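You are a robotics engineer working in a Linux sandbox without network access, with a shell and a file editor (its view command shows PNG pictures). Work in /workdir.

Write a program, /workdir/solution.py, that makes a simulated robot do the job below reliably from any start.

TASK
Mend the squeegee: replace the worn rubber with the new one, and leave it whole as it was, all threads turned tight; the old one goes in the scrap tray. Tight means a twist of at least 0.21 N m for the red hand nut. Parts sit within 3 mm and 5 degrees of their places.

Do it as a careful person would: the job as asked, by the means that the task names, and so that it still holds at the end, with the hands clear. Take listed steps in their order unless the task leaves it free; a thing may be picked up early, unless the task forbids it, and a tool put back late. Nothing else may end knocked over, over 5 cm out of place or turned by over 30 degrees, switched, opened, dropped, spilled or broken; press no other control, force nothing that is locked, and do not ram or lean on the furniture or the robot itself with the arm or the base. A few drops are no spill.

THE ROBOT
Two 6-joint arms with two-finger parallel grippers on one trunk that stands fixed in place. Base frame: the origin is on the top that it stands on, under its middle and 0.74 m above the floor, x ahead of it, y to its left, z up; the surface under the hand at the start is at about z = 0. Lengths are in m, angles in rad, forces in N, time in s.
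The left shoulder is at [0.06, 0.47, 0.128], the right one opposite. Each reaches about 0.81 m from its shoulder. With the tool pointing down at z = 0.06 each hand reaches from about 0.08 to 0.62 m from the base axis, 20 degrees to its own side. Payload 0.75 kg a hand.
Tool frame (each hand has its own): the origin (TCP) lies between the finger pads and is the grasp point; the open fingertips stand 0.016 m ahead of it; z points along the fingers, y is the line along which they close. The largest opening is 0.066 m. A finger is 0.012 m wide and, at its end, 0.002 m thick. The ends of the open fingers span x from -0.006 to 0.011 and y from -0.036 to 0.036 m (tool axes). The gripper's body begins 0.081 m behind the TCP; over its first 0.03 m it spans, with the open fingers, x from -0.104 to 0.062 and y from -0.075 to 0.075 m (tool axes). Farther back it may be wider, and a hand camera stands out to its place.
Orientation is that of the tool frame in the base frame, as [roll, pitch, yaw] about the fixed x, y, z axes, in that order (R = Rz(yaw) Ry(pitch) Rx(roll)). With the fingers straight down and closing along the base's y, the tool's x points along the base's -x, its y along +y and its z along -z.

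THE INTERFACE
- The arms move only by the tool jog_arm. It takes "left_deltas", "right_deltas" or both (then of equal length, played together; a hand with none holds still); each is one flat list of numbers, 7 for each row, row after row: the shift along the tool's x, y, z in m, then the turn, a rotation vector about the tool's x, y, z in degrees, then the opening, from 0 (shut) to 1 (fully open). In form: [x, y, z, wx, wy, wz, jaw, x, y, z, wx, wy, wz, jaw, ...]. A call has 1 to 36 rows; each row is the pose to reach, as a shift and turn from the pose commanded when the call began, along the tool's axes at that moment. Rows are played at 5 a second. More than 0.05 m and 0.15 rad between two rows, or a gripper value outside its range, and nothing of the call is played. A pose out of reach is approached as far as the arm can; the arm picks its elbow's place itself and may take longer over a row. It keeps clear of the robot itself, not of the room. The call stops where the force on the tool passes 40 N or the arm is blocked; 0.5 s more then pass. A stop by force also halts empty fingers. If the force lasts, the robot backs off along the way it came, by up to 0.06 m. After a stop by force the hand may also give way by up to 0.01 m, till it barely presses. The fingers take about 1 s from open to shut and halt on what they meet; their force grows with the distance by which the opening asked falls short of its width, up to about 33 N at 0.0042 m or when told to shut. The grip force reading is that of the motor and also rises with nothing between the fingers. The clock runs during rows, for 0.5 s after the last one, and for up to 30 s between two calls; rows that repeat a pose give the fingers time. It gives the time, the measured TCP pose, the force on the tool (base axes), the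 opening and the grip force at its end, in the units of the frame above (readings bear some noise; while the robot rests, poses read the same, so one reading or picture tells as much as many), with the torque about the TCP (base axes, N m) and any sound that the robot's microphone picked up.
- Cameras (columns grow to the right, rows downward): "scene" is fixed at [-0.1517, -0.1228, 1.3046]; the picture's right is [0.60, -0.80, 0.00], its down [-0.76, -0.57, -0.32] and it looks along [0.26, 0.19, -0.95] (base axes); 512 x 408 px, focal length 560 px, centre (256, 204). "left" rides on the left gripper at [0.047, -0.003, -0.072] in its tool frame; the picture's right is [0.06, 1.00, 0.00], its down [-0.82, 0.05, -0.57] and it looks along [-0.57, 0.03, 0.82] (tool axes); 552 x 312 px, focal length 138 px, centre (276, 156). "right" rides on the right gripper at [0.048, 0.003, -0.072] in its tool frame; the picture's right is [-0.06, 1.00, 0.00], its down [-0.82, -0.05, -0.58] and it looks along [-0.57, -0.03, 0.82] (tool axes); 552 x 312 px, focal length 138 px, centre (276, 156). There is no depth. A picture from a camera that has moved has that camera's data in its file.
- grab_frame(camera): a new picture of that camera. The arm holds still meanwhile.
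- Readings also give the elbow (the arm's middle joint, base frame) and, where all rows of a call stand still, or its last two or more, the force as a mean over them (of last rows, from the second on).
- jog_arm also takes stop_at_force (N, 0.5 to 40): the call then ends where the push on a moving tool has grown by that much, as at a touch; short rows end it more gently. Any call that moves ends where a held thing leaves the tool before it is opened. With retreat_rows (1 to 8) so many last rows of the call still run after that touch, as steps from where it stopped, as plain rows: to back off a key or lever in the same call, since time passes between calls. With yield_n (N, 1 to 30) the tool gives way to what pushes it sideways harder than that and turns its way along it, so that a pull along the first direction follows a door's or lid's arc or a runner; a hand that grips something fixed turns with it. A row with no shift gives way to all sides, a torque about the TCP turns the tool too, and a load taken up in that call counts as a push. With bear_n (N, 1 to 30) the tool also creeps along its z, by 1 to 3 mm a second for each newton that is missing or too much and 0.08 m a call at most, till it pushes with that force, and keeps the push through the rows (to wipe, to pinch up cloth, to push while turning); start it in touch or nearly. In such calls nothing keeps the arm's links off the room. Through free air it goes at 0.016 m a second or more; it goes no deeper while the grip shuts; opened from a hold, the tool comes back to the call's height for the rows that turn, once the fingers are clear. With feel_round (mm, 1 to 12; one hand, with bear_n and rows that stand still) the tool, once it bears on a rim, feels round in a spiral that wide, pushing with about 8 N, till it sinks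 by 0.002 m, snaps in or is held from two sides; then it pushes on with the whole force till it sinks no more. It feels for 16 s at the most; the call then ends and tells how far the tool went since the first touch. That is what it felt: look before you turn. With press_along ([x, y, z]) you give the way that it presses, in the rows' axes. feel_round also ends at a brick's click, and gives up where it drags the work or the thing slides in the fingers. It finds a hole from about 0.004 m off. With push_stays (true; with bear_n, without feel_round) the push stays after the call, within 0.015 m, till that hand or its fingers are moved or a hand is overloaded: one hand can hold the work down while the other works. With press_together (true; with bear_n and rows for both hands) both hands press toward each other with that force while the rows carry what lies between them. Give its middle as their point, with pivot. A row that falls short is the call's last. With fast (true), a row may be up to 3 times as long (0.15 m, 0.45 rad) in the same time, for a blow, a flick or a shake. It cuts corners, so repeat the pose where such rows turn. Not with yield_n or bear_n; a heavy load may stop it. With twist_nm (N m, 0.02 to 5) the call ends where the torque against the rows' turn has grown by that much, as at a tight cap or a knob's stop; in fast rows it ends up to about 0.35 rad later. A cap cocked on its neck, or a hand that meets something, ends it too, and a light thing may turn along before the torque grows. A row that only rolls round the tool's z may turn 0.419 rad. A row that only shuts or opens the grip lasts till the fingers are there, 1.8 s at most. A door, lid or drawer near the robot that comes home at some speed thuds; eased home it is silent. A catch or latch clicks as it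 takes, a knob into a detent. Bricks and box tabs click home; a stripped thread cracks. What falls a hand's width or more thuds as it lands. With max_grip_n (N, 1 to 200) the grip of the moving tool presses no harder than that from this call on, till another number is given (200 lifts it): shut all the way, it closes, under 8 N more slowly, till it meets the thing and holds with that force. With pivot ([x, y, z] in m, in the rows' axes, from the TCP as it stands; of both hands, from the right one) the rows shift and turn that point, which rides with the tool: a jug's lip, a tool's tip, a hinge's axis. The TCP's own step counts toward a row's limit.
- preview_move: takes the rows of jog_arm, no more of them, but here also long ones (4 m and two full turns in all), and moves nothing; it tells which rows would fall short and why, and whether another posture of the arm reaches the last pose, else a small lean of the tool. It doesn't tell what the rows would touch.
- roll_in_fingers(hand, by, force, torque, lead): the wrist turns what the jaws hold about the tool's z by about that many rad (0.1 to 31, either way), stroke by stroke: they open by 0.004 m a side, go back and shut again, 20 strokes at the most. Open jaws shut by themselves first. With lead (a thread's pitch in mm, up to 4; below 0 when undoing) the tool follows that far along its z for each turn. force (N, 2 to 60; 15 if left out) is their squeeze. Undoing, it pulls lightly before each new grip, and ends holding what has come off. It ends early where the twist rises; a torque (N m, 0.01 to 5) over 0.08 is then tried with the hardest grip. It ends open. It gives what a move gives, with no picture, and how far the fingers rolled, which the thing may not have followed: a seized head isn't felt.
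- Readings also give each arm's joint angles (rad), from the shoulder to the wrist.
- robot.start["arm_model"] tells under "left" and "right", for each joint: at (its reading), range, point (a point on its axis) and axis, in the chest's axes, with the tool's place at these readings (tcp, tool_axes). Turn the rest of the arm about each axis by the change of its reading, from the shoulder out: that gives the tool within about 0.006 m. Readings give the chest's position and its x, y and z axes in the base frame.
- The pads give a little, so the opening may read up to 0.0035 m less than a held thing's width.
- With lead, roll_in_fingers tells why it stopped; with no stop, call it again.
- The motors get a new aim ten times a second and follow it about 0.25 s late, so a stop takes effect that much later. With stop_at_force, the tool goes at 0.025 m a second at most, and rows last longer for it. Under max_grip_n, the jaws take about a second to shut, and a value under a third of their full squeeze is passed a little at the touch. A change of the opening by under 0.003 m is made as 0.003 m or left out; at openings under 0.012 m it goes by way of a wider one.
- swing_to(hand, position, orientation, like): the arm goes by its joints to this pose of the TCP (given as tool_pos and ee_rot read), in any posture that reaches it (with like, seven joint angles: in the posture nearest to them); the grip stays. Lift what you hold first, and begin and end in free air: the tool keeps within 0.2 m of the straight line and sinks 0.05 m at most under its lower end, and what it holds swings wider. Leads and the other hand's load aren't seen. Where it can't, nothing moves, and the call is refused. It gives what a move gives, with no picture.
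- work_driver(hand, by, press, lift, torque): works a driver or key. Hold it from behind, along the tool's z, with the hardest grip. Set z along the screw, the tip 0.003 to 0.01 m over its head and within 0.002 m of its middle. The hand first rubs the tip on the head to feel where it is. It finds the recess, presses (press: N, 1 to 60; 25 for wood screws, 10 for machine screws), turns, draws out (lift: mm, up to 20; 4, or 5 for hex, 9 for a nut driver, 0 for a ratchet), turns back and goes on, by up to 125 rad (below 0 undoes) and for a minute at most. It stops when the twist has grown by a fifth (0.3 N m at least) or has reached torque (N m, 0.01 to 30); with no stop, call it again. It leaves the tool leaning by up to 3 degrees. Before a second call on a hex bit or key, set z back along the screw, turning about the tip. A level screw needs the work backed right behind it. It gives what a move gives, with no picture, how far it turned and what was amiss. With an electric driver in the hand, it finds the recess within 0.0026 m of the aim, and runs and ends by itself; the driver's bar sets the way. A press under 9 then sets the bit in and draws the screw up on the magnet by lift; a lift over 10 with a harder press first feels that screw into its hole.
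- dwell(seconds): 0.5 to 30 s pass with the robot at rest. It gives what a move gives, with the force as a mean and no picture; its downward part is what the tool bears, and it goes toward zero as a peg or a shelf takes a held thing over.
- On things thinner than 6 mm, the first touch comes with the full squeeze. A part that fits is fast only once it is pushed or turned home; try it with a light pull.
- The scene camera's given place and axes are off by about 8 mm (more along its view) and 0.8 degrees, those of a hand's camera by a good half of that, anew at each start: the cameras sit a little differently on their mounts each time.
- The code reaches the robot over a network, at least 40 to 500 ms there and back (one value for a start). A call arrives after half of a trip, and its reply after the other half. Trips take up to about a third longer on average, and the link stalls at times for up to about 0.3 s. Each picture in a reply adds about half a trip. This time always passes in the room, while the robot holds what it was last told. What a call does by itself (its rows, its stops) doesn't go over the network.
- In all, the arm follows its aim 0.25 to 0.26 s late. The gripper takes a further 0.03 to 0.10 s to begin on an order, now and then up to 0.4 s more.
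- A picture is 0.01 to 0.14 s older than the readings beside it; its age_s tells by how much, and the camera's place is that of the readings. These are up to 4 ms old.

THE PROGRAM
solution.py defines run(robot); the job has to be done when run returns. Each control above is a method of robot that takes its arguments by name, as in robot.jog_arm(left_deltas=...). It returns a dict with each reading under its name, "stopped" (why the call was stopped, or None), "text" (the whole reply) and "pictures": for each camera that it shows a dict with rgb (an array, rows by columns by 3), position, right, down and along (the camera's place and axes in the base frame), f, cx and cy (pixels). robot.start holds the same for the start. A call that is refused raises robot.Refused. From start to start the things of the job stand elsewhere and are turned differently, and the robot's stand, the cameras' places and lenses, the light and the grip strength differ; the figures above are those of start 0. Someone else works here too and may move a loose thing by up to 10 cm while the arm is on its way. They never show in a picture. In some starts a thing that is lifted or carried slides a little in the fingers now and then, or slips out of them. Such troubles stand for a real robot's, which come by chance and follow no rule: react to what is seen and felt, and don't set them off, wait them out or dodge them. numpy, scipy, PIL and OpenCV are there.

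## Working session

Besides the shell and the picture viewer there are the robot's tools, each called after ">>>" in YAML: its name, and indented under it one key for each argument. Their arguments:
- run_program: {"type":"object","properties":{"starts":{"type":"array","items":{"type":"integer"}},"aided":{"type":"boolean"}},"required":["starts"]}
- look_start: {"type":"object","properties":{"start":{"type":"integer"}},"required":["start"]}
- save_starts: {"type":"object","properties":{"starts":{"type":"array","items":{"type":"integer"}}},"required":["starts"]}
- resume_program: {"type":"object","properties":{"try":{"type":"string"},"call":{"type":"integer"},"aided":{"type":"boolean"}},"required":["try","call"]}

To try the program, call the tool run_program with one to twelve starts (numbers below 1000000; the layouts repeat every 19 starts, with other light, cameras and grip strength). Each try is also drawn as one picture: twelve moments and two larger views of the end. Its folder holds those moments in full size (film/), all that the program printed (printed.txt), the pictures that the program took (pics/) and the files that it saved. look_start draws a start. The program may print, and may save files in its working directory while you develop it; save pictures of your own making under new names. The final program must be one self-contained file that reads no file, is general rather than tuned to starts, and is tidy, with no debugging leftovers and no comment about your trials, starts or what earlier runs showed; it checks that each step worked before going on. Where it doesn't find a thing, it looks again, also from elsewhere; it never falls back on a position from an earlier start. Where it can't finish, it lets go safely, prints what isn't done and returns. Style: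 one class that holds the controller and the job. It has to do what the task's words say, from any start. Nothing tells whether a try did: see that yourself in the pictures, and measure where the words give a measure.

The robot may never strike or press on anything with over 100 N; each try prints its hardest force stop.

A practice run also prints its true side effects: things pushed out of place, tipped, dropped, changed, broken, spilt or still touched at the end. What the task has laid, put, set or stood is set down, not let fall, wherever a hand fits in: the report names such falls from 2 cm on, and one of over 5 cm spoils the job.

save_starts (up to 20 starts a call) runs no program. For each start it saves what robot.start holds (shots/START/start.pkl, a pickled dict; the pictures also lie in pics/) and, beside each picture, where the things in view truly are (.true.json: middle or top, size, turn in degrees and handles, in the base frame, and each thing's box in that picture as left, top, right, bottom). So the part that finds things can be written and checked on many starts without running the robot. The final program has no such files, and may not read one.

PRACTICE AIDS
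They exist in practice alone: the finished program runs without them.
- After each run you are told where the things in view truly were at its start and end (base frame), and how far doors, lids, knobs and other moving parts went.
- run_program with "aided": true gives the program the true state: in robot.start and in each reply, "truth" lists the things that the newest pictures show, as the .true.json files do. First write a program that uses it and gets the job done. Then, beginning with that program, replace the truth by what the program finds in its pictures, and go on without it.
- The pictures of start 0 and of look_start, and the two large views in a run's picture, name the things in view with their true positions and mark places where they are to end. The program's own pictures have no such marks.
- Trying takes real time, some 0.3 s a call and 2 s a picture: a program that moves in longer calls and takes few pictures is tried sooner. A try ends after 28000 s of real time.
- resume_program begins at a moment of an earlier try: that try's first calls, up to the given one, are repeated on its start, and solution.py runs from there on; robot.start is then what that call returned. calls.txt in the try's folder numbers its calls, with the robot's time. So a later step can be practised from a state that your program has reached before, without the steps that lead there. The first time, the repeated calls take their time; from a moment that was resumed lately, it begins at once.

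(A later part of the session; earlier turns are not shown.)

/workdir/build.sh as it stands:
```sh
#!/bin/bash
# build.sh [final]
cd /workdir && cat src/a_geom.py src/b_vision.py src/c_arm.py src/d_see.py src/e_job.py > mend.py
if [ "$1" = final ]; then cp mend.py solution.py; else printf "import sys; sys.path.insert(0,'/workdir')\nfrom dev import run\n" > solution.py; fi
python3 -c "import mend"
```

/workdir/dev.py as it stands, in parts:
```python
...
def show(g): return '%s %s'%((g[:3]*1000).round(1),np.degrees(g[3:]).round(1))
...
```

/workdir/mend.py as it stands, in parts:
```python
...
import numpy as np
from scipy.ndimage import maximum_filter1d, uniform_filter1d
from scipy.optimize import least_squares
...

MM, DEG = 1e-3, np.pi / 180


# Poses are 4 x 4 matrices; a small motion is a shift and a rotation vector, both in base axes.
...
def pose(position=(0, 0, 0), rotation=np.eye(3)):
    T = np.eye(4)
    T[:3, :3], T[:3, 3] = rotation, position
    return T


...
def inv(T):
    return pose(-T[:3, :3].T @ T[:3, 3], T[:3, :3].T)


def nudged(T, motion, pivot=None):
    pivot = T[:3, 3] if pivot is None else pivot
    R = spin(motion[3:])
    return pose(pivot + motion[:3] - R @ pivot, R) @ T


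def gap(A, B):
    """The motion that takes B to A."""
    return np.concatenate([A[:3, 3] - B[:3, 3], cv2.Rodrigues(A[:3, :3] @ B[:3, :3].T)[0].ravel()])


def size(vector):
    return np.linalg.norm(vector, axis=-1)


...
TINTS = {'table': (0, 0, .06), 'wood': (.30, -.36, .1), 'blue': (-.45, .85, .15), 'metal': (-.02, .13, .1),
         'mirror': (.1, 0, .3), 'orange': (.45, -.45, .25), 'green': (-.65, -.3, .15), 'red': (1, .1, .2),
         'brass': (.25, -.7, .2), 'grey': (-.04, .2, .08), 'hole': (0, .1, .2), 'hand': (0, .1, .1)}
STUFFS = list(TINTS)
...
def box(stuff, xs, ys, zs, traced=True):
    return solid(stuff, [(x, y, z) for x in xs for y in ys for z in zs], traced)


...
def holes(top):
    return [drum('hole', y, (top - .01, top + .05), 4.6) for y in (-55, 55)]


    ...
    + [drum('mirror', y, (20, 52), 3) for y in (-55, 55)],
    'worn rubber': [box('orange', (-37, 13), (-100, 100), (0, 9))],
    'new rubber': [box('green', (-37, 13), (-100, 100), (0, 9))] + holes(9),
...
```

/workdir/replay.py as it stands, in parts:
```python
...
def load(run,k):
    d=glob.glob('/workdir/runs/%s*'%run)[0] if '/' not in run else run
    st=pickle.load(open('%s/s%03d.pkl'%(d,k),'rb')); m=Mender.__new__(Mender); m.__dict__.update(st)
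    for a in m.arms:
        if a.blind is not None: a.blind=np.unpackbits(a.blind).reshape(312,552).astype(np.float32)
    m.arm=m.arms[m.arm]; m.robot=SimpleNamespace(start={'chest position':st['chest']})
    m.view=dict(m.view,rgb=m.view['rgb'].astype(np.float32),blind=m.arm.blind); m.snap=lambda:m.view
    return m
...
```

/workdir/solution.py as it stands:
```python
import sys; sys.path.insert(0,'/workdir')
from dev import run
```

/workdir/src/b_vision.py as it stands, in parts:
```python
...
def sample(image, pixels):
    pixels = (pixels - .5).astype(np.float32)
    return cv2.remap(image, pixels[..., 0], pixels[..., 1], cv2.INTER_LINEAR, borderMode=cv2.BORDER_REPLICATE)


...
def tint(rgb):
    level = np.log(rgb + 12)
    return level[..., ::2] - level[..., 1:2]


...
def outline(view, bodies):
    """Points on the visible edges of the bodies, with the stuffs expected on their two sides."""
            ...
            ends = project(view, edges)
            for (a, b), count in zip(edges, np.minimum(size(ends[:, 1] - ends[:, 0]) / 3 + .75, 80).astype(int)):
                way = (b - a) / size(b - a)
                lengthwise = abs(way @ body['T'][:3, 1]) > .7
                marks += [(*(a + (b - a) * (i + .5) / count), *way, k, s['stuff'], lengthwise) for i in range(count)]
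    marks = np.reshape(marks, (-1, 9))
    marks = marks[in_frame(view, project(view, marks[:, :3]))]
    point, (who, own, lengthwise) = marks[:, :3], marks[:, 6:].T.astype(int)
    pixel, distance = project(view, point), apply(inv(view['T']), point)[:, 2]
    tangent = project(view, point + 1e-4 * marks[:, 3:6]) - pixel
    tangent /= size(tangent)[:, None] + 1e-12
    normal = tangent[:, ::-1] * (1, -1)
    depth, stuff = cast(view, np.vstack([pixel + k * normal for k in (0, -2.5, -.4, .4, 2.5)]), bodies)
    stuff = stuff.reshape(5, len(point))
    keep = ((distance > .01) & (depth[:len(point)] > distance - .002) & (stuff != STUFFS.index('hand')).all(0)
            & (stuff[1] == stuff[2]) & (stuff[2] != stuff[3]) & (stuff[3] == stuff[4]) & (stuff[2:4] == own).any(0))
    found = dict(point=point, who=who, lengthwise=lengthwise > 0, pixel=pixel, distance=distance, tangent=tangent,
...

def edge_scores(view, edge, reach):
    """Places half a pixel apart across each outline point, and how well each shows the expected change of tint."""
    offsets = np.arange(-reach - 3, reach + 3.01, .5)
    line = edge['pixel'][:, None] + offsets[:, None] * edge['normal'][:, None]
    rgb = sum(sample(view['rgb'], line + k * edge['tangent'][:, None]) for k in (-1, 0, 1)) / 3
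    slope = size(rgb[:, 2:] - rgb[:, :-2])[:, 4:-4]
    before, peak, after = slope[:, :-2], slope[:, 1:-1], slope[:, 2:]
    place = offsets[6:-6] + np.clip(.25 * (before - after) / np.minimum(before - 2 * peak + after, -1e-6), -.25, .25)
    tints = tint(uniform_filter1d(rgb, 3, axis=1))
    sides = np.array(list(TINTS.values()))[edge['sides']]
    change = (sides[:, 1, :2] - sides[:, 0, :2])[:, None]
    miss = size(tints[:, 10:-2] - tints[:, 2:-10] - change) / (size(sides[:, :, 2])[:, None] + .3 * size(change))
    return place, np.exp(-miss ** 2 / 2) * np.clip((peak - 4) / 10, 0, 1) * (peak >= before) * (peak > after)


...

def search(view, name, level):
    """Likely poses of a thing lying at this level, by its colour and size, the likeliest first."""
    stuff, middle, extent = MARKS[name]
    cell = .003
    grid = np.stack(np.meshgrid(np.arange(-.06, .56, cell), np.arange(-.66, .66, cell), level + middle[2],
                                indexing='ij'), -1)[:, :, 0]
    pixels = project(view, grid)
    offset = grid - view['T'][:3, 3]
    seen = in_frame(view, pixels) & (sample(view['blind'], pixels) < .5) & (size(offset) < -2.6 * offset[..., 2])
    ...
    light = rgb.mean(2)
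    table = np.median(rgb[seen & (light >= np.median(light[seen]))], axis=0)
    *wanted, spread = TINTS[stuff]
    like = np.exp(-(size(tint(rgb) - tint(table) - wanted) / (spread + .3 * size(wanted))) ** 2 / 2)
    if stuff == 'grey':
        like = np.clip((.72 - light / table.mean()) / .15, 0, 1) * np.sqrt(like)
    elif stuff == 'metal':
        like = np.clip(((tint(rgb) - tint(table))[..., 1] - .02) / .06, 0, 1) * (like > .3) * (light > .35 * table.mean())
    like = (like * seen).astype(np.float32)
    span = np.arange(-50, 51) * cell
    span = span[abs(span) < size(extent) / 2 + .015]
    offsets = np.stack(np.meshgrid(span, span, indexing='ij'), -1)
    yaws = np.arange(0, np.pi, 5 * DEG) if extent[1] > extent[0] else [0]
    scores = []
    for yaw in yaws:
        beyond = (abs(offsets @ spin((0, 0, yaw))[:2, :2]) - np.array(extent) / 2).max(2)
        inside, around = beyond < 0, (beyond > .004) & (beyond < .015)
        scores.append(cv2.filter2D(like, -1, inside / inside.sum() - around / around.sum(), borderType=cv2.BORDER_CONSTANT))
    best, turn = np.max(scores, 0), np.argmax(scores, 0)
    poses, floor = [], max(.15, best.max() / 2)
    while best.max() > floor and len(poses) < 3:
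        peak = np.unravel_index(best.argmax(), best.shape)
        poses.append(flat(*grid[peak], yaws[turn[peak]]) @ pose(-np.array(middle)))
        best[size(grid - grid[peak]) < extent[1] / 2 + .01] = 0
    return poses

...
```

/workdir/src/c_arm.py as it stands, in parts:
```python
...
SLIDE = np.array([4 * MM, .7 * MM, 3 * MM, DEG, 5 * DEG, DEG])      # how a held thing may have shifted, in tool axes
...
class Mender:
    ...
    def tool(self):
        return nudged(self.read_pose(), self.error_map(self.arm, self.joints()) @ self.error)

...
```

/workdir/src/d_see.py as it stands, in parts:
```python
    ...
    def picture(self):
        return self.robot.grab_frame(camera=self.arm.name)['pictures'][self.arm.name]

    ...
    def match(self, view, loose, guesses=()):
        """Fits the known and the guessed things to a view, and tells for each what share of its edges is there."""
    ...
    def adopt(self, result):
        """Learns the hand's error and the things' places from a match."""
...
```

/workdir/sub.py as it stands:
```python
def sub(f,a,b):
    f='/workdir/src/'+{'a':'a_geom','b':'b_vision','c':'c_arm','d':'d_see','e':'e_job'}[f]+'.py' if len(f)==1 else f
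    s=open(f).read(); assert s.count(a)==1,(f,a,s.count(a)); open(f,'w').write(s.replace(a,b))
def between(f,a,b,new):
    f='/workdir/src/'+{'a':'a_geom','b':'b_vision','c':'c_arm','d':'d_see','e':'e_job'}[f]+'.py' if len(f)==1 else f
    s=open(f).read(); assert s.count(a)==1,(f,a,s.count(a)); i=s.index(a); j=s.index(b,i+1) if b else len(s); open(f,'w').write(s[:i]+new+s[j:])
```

View /workdir/tmp/v.png

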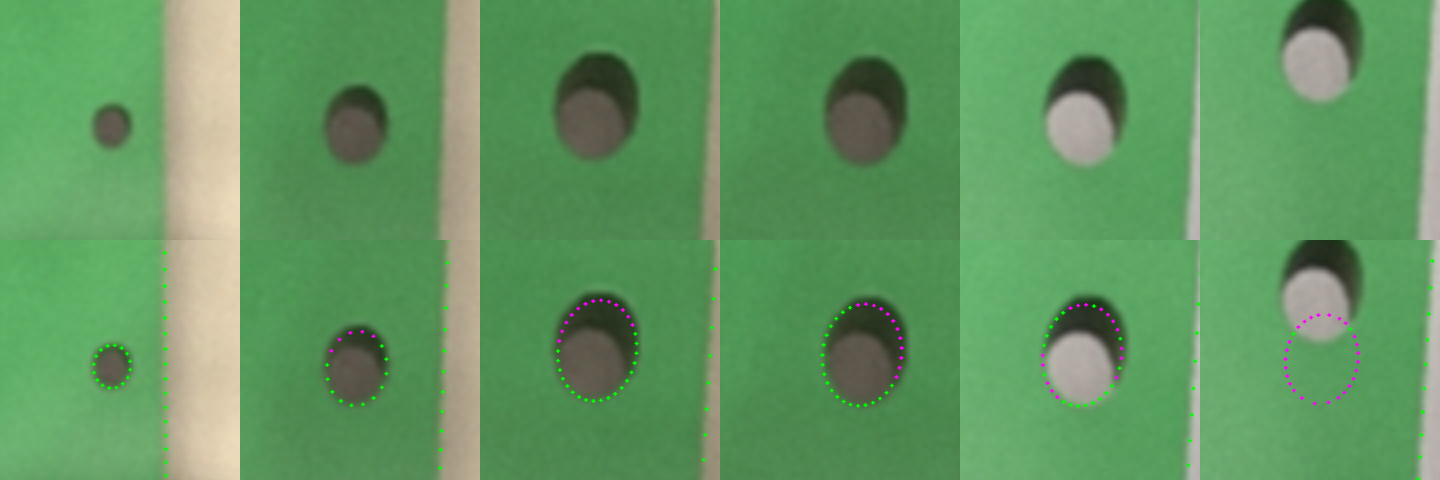

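```bash
cd /workdir && python3 - <<'E'
from sub import *
between('b','def edge_scores','def search','''def likeness(edge, change):
    """How well changes of tint across the outline points, a row for each point, agree with the expected ones."""
    sides = np.array(list(TINTS.values()))[edge['sides']]
    wanted = (sides[:, 1, :2] - sides[:, 0, :2])[:, None]
    return np.exp(-(size(change - wanted) / (size(sides[:, :, 2])[:, None] + .3 * size(wanted))) ** 2 / 2)


def contrast(colours, edge, shifts, width):
    """A rough count of the outline points that lie on a fitting edge, for each column of shifts in the picture."""
    pixels, across = edge['pixel'][:, None] + shifts, width * edge['normal'][:, None]
    change = sample(colours, pixels + across) - sample(colours, pixels - across)
    return (likeness(edge, change[..., :2]) * np.clip(size(change) / .15 - .3, 0, 1)).sum(0)


def edge_scores(view, edge, reach):
    """Places half a pixel apart across each outline point, and how well each shows the edge."""
    offsets = np.arange(-reach - 3, reach + 3.01, .5)
    line = edge['pixel'][:, None] + offsets[:, None] * edge['normal'][:, None]
    rgb = sum(sample(view['rgb'], line + k * edge['tangent'][:, None]) for k in (-1, 0, 1)) / 3
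    slope = size(rgb[:, 2:] - rgb[:, :-2])[:, 4:-4]
    before, peak, after = slope[:, :-2], slope[:, 1:-1], slope[:, 2:]
    place = offsets[6:-6] + np.clip(.25 * (before - after) / np.minimum(before - 2 * peak + after, -1e-6), -.25, .25)
    tints = tint(uniform_filter1d(rgb, 3, axis=1))
    sharp = np.clip((peak - 4) / 10, 0, 1) * (peak >= before) * (peak > after)
    return place, sharp * likeness(edge, tints[:, 10:-2] - tints[:, 2:-10])


def flow(view, edge, bodies, pivot):
    """How the outline points move in the picture with a motion of the camera and one of each body."""
    slopes = np.concatenate([np.tile(np.eye(2) * view['f'], (len(edge['who']), 1, 1)),
                             (view['c'] - edge['pixel'])[..., None]], 2)
    slopes = slopes / edge['distance'][:, None, None] @ view['T'][:3, :3].T

    def about(centre):
        return np.concatenate([slopes, np.cross((edge['point'] - centre)[:, None], slopes)], 2)

    held = np.array([body['held'] for body in bodies])[edge['who'], None, None]
    return np.concatenate([-about(pivot) * ~held] + [about(body['T'][:3, 3]) * (edge['who'] == k)[:, None, None]
                                                     for k, body in enumerate(bodies)], 2)


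def fit(view, bodies, covariance, pivot):
    """Moves the camera (about the pivot) and the bodies, each within its leeway, till outlines and picture agree."""
    roots = [np.kron(np.eye(2), body['axes']) * body['leeway'] for body in bodies]
    spread = block_diag(covariance, *[root @ root.T for root in roots]) + 1e-14 * np.eye(6 * len(bodies) + 6)
    prior, root = np.linalg.inv(spread), np.linalg.cholesky(spread)
    blocks = [slice(k, k + 6) for k in range(0, len(spread), 6)]
    colours = cv2.GaussianBlur(np.dstack([tint(view['rgb']), np.log(view['rgb'].mean(2) + 12)]), (0, 0), .8)
    rng = np.random.default_rng(0)
    x, camera, placed = np.zeros(len(spread)), view, bodies
    for tolerance, scales in ((3.5, (1, .5)), (2.5, (.5, .2)), (2.5, ()), (1.8, ()), (1.2, ()), (.8, ()), (.6, ())):
        edge = outline(camera, placed)
        if not len(edge['who']):
            return None
        motion = flow(camera, edge, placed, pivot + x[:3])
        J = np.einsum('ni,nij->nj', edge['normal'], motion)
        change = np.zeros(len(x))
        for scale, block in product(scales, blocks):
            doubt = size(J @ root[:, block]) * scale
            if doubt.max() > 1.5:
                draws = np.vstack([change, change + scale * rng.standard_normal((400, 6)) @ root[:, block].T])
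                part = np.flatnonzero(doubt > .01)
                shifts = (motion[part] @ draws.T).transpose(0, 2, 1)
                worth = contrast(colours, {key: value[part] for key, value in edge.items()}, shifts, tolerance)
                change = draws[(worth - ((draws + x) @ prior * (draws + x)).sum(1) / 2).argmax()]
        if not scales:
            place, score = edge_scores(view, edge, int(2 * tolerance + 1.5))
            for _ in range(4):
                off = place - (J @ change)[:, None]
                weight = score / (1 + (off / tolerance) ** 2) ** 2 / max(tolerance, 1) ** 2
                best = np.arange(len(J)), weight.argmax(1)
                information = J.T * weight[best] @ J + prior
                change = np.linalg.solve(information, J.T @ (weight * place)[best] - prior @ x)
        x += change
        camera = dict(view, T=nudged(view['T'], x[:6], pivot))
        placed = [dict(body, T=nudged(nudged(body['T'], x[block]), x[:6] * body['held'], pivot))
                  for block, body in zip(blocks[1:], bodies)]
    return dict(edge, off=off[best], good=(abs(off[best]) < 1) & (score[best] > .15), bodies=placed, error=x[:6],
                covariance=np.linalg.inv(information)[:6, :6])


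''')
sub('a',"from scipy.ndimage import maximum_filter1d, uniform_filter1d","from scipy.linalg import block_diag\nfrom scipy.ndimage import uniform_filter1d")
sub('a',"'hole': (0, .1, .2)","'hole': (0, .1, .7)")
sub('a',"top + .05), 4.6)","top + .05), 5)")
sub('b',"        scores.append(cv2.filter2D(like, -1, inside / inside.sum() - around / around.sum(), borderType=cv2.BORDER_CONSTANT))",
"""        scores.append(sum(cv2.filter2D(image, -1, part / part.sum(), borderType=cv2.BORDER_CONSTANT)
                          for image, part in ((1.5 * like - .5 * seen, inside), (-like, around))))""")
sub('b',"    like = (like * seen).astype(np.float32)\n","    like = like * seen\n")
E
./build.sh; cat > tmp/t1.py <<'E'
import sys; sys.path.insert(0,'/workdir')
from replay import *
import time
rng=np.random.default_rng(1)
for k in range(1,98):
    m=load('016',k)
    if not m.held or k==97: continue
    n=m.held; t=time.time(); r=m.match(m.view,{n:SLIDE}); t=time.time()-t; m.adopt(r); T0=m.at[n]; out=[]
    for i in range(6):
        m.at[n]=nudged(T0,SLIDE*rng.standard_normal(6)*1.2); r2=m.match(m.view,{n:SLIDE}); g=gap(inv(m.tool())@r2.places[n],T0)
        out.append('%.1f/%.1f(%.2f)'%(size(g[:3])*1e3,np.degrees(size(g[3:5])),r2.sure[n]))
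    e=r.found; h=(e['sides']==STUFFS.index('hole')); sg=np.where(h[:,0],1,-1)[h.any(1)]
    print(k,n,'%.2fs %.2f'%(t,r.sure[n]),show(gap(T0,pose(rotation=T0[:3,:3])))[:20],'tilt %.1f'%np.degrees(np.arccos(-T0[2,2])),out,'hole %.2f'%np.median((e['off']*e['distance']/m.view['f']*1e3)[h.any(1)]*sg) if h.any() else '')
E
OMP_NUM_THREADS=1 python3 tmp/t1.py
```

```text
53 left nut 0.67s 0.88 [ 0.3  0.1 16.9] [0. tilt 0.4 ['0.6/3.1(0.88)', '0.4/0.9(0.87)', '0.2/1.1(0.86)', '0.6/3.1(0.87)', '0.8/1.9(0.87)', '1.7/4.6(0.87)'] 
54 left nut 0.38s 0.88 [ 0.4  0.1 16.8] [0. tilt 0.1 ['1.0/4.6(0.89)', '0.2/0.4(0.88)', '0.6/2.8(0.88)', '1.0/3.9(0.89)', '0.8/1.9(0.88)', '2.7/6.4(0.87)'] 
55 left nut 0.49s 0.88 [ 0.5  0.1 16.6] [0. tilt 0.0 ['0.6/1.9(0.88)', '1.2/5.4(0.90)', '0.9/2.3(0.87)', '1.3/4.3(0.87)', '0.4/2.0(0.88)', '1.1/2.9(0.88)'] 
71 right nut 0.50s 0.88 [-0.8  0.1 18.7] [0. tilt 0.7 ['1.0/0.9(0.88)', '0.7/4.2(0.88)', '10.0/15.8(0.53)', '0.5/2.5(0.88)', '0.4/2.0(0.88)', '0.9/1.9(0.88)'] 
72 right nut 0.62s 0.88 [-0.7  0.1 18.7] [0. tilt 0.3 ['0.8/1.5(0.88)', '0.9/0.9(0.87)', '2.7/5.3(0.87)', '1.5/6.1(0.88)', '0.3/0.7(0.88)', '0.3/1.9(0.88)'] hole -0.56
73 right nut 0.76s 0.88 [-0.8  0.1 18.6] [0. tilt 1.0 ['2.5/6.6(0.75)', '0.6/3.1(0.88)', '4.4/7.7(0.60)', '1.8/5.3(0.88)', '0.9/5.6(0.88)', '0.3/0.7(0.88)'] hole -0.33
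78 clamp bar 0.67s 0.93 [ 4.3  0.1 13.6] [0. tilt 0.5 ['0.1/0.1(0.93)', '0.1/0.7(0.93)', '5.5/1.1(0.61)', '0.2/0.6(0.92)', '0.4/1.8(0.93)', '4.0/2.3(0.64)'] hole 0.04
79 clamp bar 0.46s 0.91 [ 4.5 -0.  14.3] [0. tilt 0.6 ['0.1/0.3(0.94)', '0.5/0.9(0.90)', '0.2/0.4(0.91)', '2.3/3.7(0.83)', '1.9/1.5(0.86)', '0.4/0.4(0.85)'] hole -0.09
80 clamp bar 0.43s 0.94 [ 4.1  0.  14. ] [0. tilt 0.5 ['0.4/1.2(0.94)', '0.3/0.7(0.94)', '0.2/0.7(0.94)', '0.2/1.0(0.94)', '0.1/0.1(0.94)', '0.2/1.0(0.94)'] hole -0.18
81 clamp bar 0.52s 0.94 [ 4.4  0.1 14.2] [0. tilt 0.8 ['0.1/0.1(0.94)', '0.3/1.5(0.94)', '0.1/0.3(0.94)', '0.1/0.6(0.94)', '0.3/2.1(0.94)', '0.2/1.1(0.94)'] hole -0.08
86 worn rubber 0.47s 0.85 [-1.4 12.2 17.8] [0. tilt 0.6 ['3.3/2.3(0.82)', '6.1/11.4(0.00)', '2.0/1.6(0.85)', '3.3/2.3(0.81)', '1.8/1.3(0.85)', '0.8/0.3(0.85)'] hole -0.19
87 worn rubber 0.43s 0.88 [-1.8 12.2 17.9] [0. tilt 0.6 ['0.5/0.8(0.88)', '3.1/1.6(0.83)', '0.7/0.9(0.88)', '4.7/2.1(0.85)', '0.9/0.7(0.88)', '7.1/6.9(0.00)'] hole -0.31
88 worn rubber 0.42s 0.82 [-1.7 12.1 17.8] [0. tilt 0.6 ['0.2/0.6(0.82)', '2.0/0.8(0.82)', '5.0/3.4(0.82)', '2.5/1.9(0.82)', '4.3/2.6(0.82)', '4.0/2.9(0.82)'] hole -0.32
89 worn rubber 0.25s 0.80 [-0.9 12.  17.1] [0. tilt 0.5 ['1.2/0.8(0.80)', '1.9/0.9(0.80)', '1.5/0.5(0.80)', '5.2/3.7(0.82)', '0.1/0.3(0.80)', '0.7/2.5(0.80)'] 
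90 worn rubber 0.25s 0.88 [-0.2 12.2 17.7] [0. tilt 1.1 ['1.1/0.9(0.88)', '3.7/2.5(0.88)', '3.5/2.6(0.87)', '5.0/2.0(0.88)', '4.4/0.8(0.62)', '0.5/2.1(0.88)'] 
96 new rubber 0.41s 0.71 [ 2.4 11.4 17. ] [0. tilt 13.8 ['0.3/0.5(0.71)', '0.3/0.5(0.71)', '0.3/0.8(0.71)', '0.3/0.5(0.71)', '0.4/0.7(0.71)', '0.9/0.2(0.67)'] hole -0.04
```

```bash
cd /workdir && python3 - <<'E'
from sub import *
sub('a',"[box('orange', (-37, 13), (-100, 100), (0, 9))],","[box('orange', (-37, 13), (-100, 100), (0, 9))] + holes(9),")
sub('b',"    rng = np.random.default_rng(0)\n","")
sub('b',"scale * rng.standard_normal","scale * RANDOM.standard_normal")
sub('a',"MM, DEG = 1e-3, np.pi / 180\n","MM, DEG = 1e-3, np.pi / 180\nRANDOM = np.random.default_rng(0)\n")
E
./build.sh; python3 replay.py 1.5 2 016:13:tray 016:12:tray 016:86 016:89 016:96 016:79
```

```text
tray [(array([222., 420.]), np.float64(175.0))]
016:13:tray 40 {'cradle': (0.92, 0.89), 'handle': (0.76, 0.33), 'worn rubber': (0.89, 0.75), 'clamp bar': (0.8, 0.0), 'left nut': (0.89, 0.88), 'tray': (0.89, 0.81)}
tray [(array([225., 420.]), np.float64(175.0))]
016:12:tray 38 {'cradle': (0.93, 0.89), 'handle': (0.6, 0.33), 'worn rubber': (0.86, 0.78), 'clamp bar': (0.78, 0.75), 'left nut': (0.71, 0.67), 'tray': (0.86, 0.82)}
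016:86 316 {'cradle': (0.9, 0.85), 'handle': (0.63, 0.55), 'worn rubber': (0.78, 0.77), 'clamp bar': (0.95, 0.8), 'right nut': (0.75, 0.71), 'new rubber': (0.94, 0.33)}
016:89 328 {'cradle': (0.93, 0.93), 'handle': (0.84, 0.76), 'worn rubber': (0.79, 0.79), 'clamp bar': (0.64, 0.6), 'right nut': (0.79, 0.5), 'new rubber': (0.89, 0.71), 'tray': (0.9, 0.5)}
016:96 377 {'cradle': (0.92, 0.75), 'handle': (0.51, 0.5), 'clamp bar': (0.87, 0.4), 'right nut': (0.64, 0.6), 'new rubber': (0.73, 0.72)}
016:79 284 {'cradle': (0.92, 0.75), 'handle': (0.5, 0.49), 'worn rubber': (0.37, 0.35), 'clamp bar': (0.96, 0.91), 'new rubber': (0.9, 0.0)}
```

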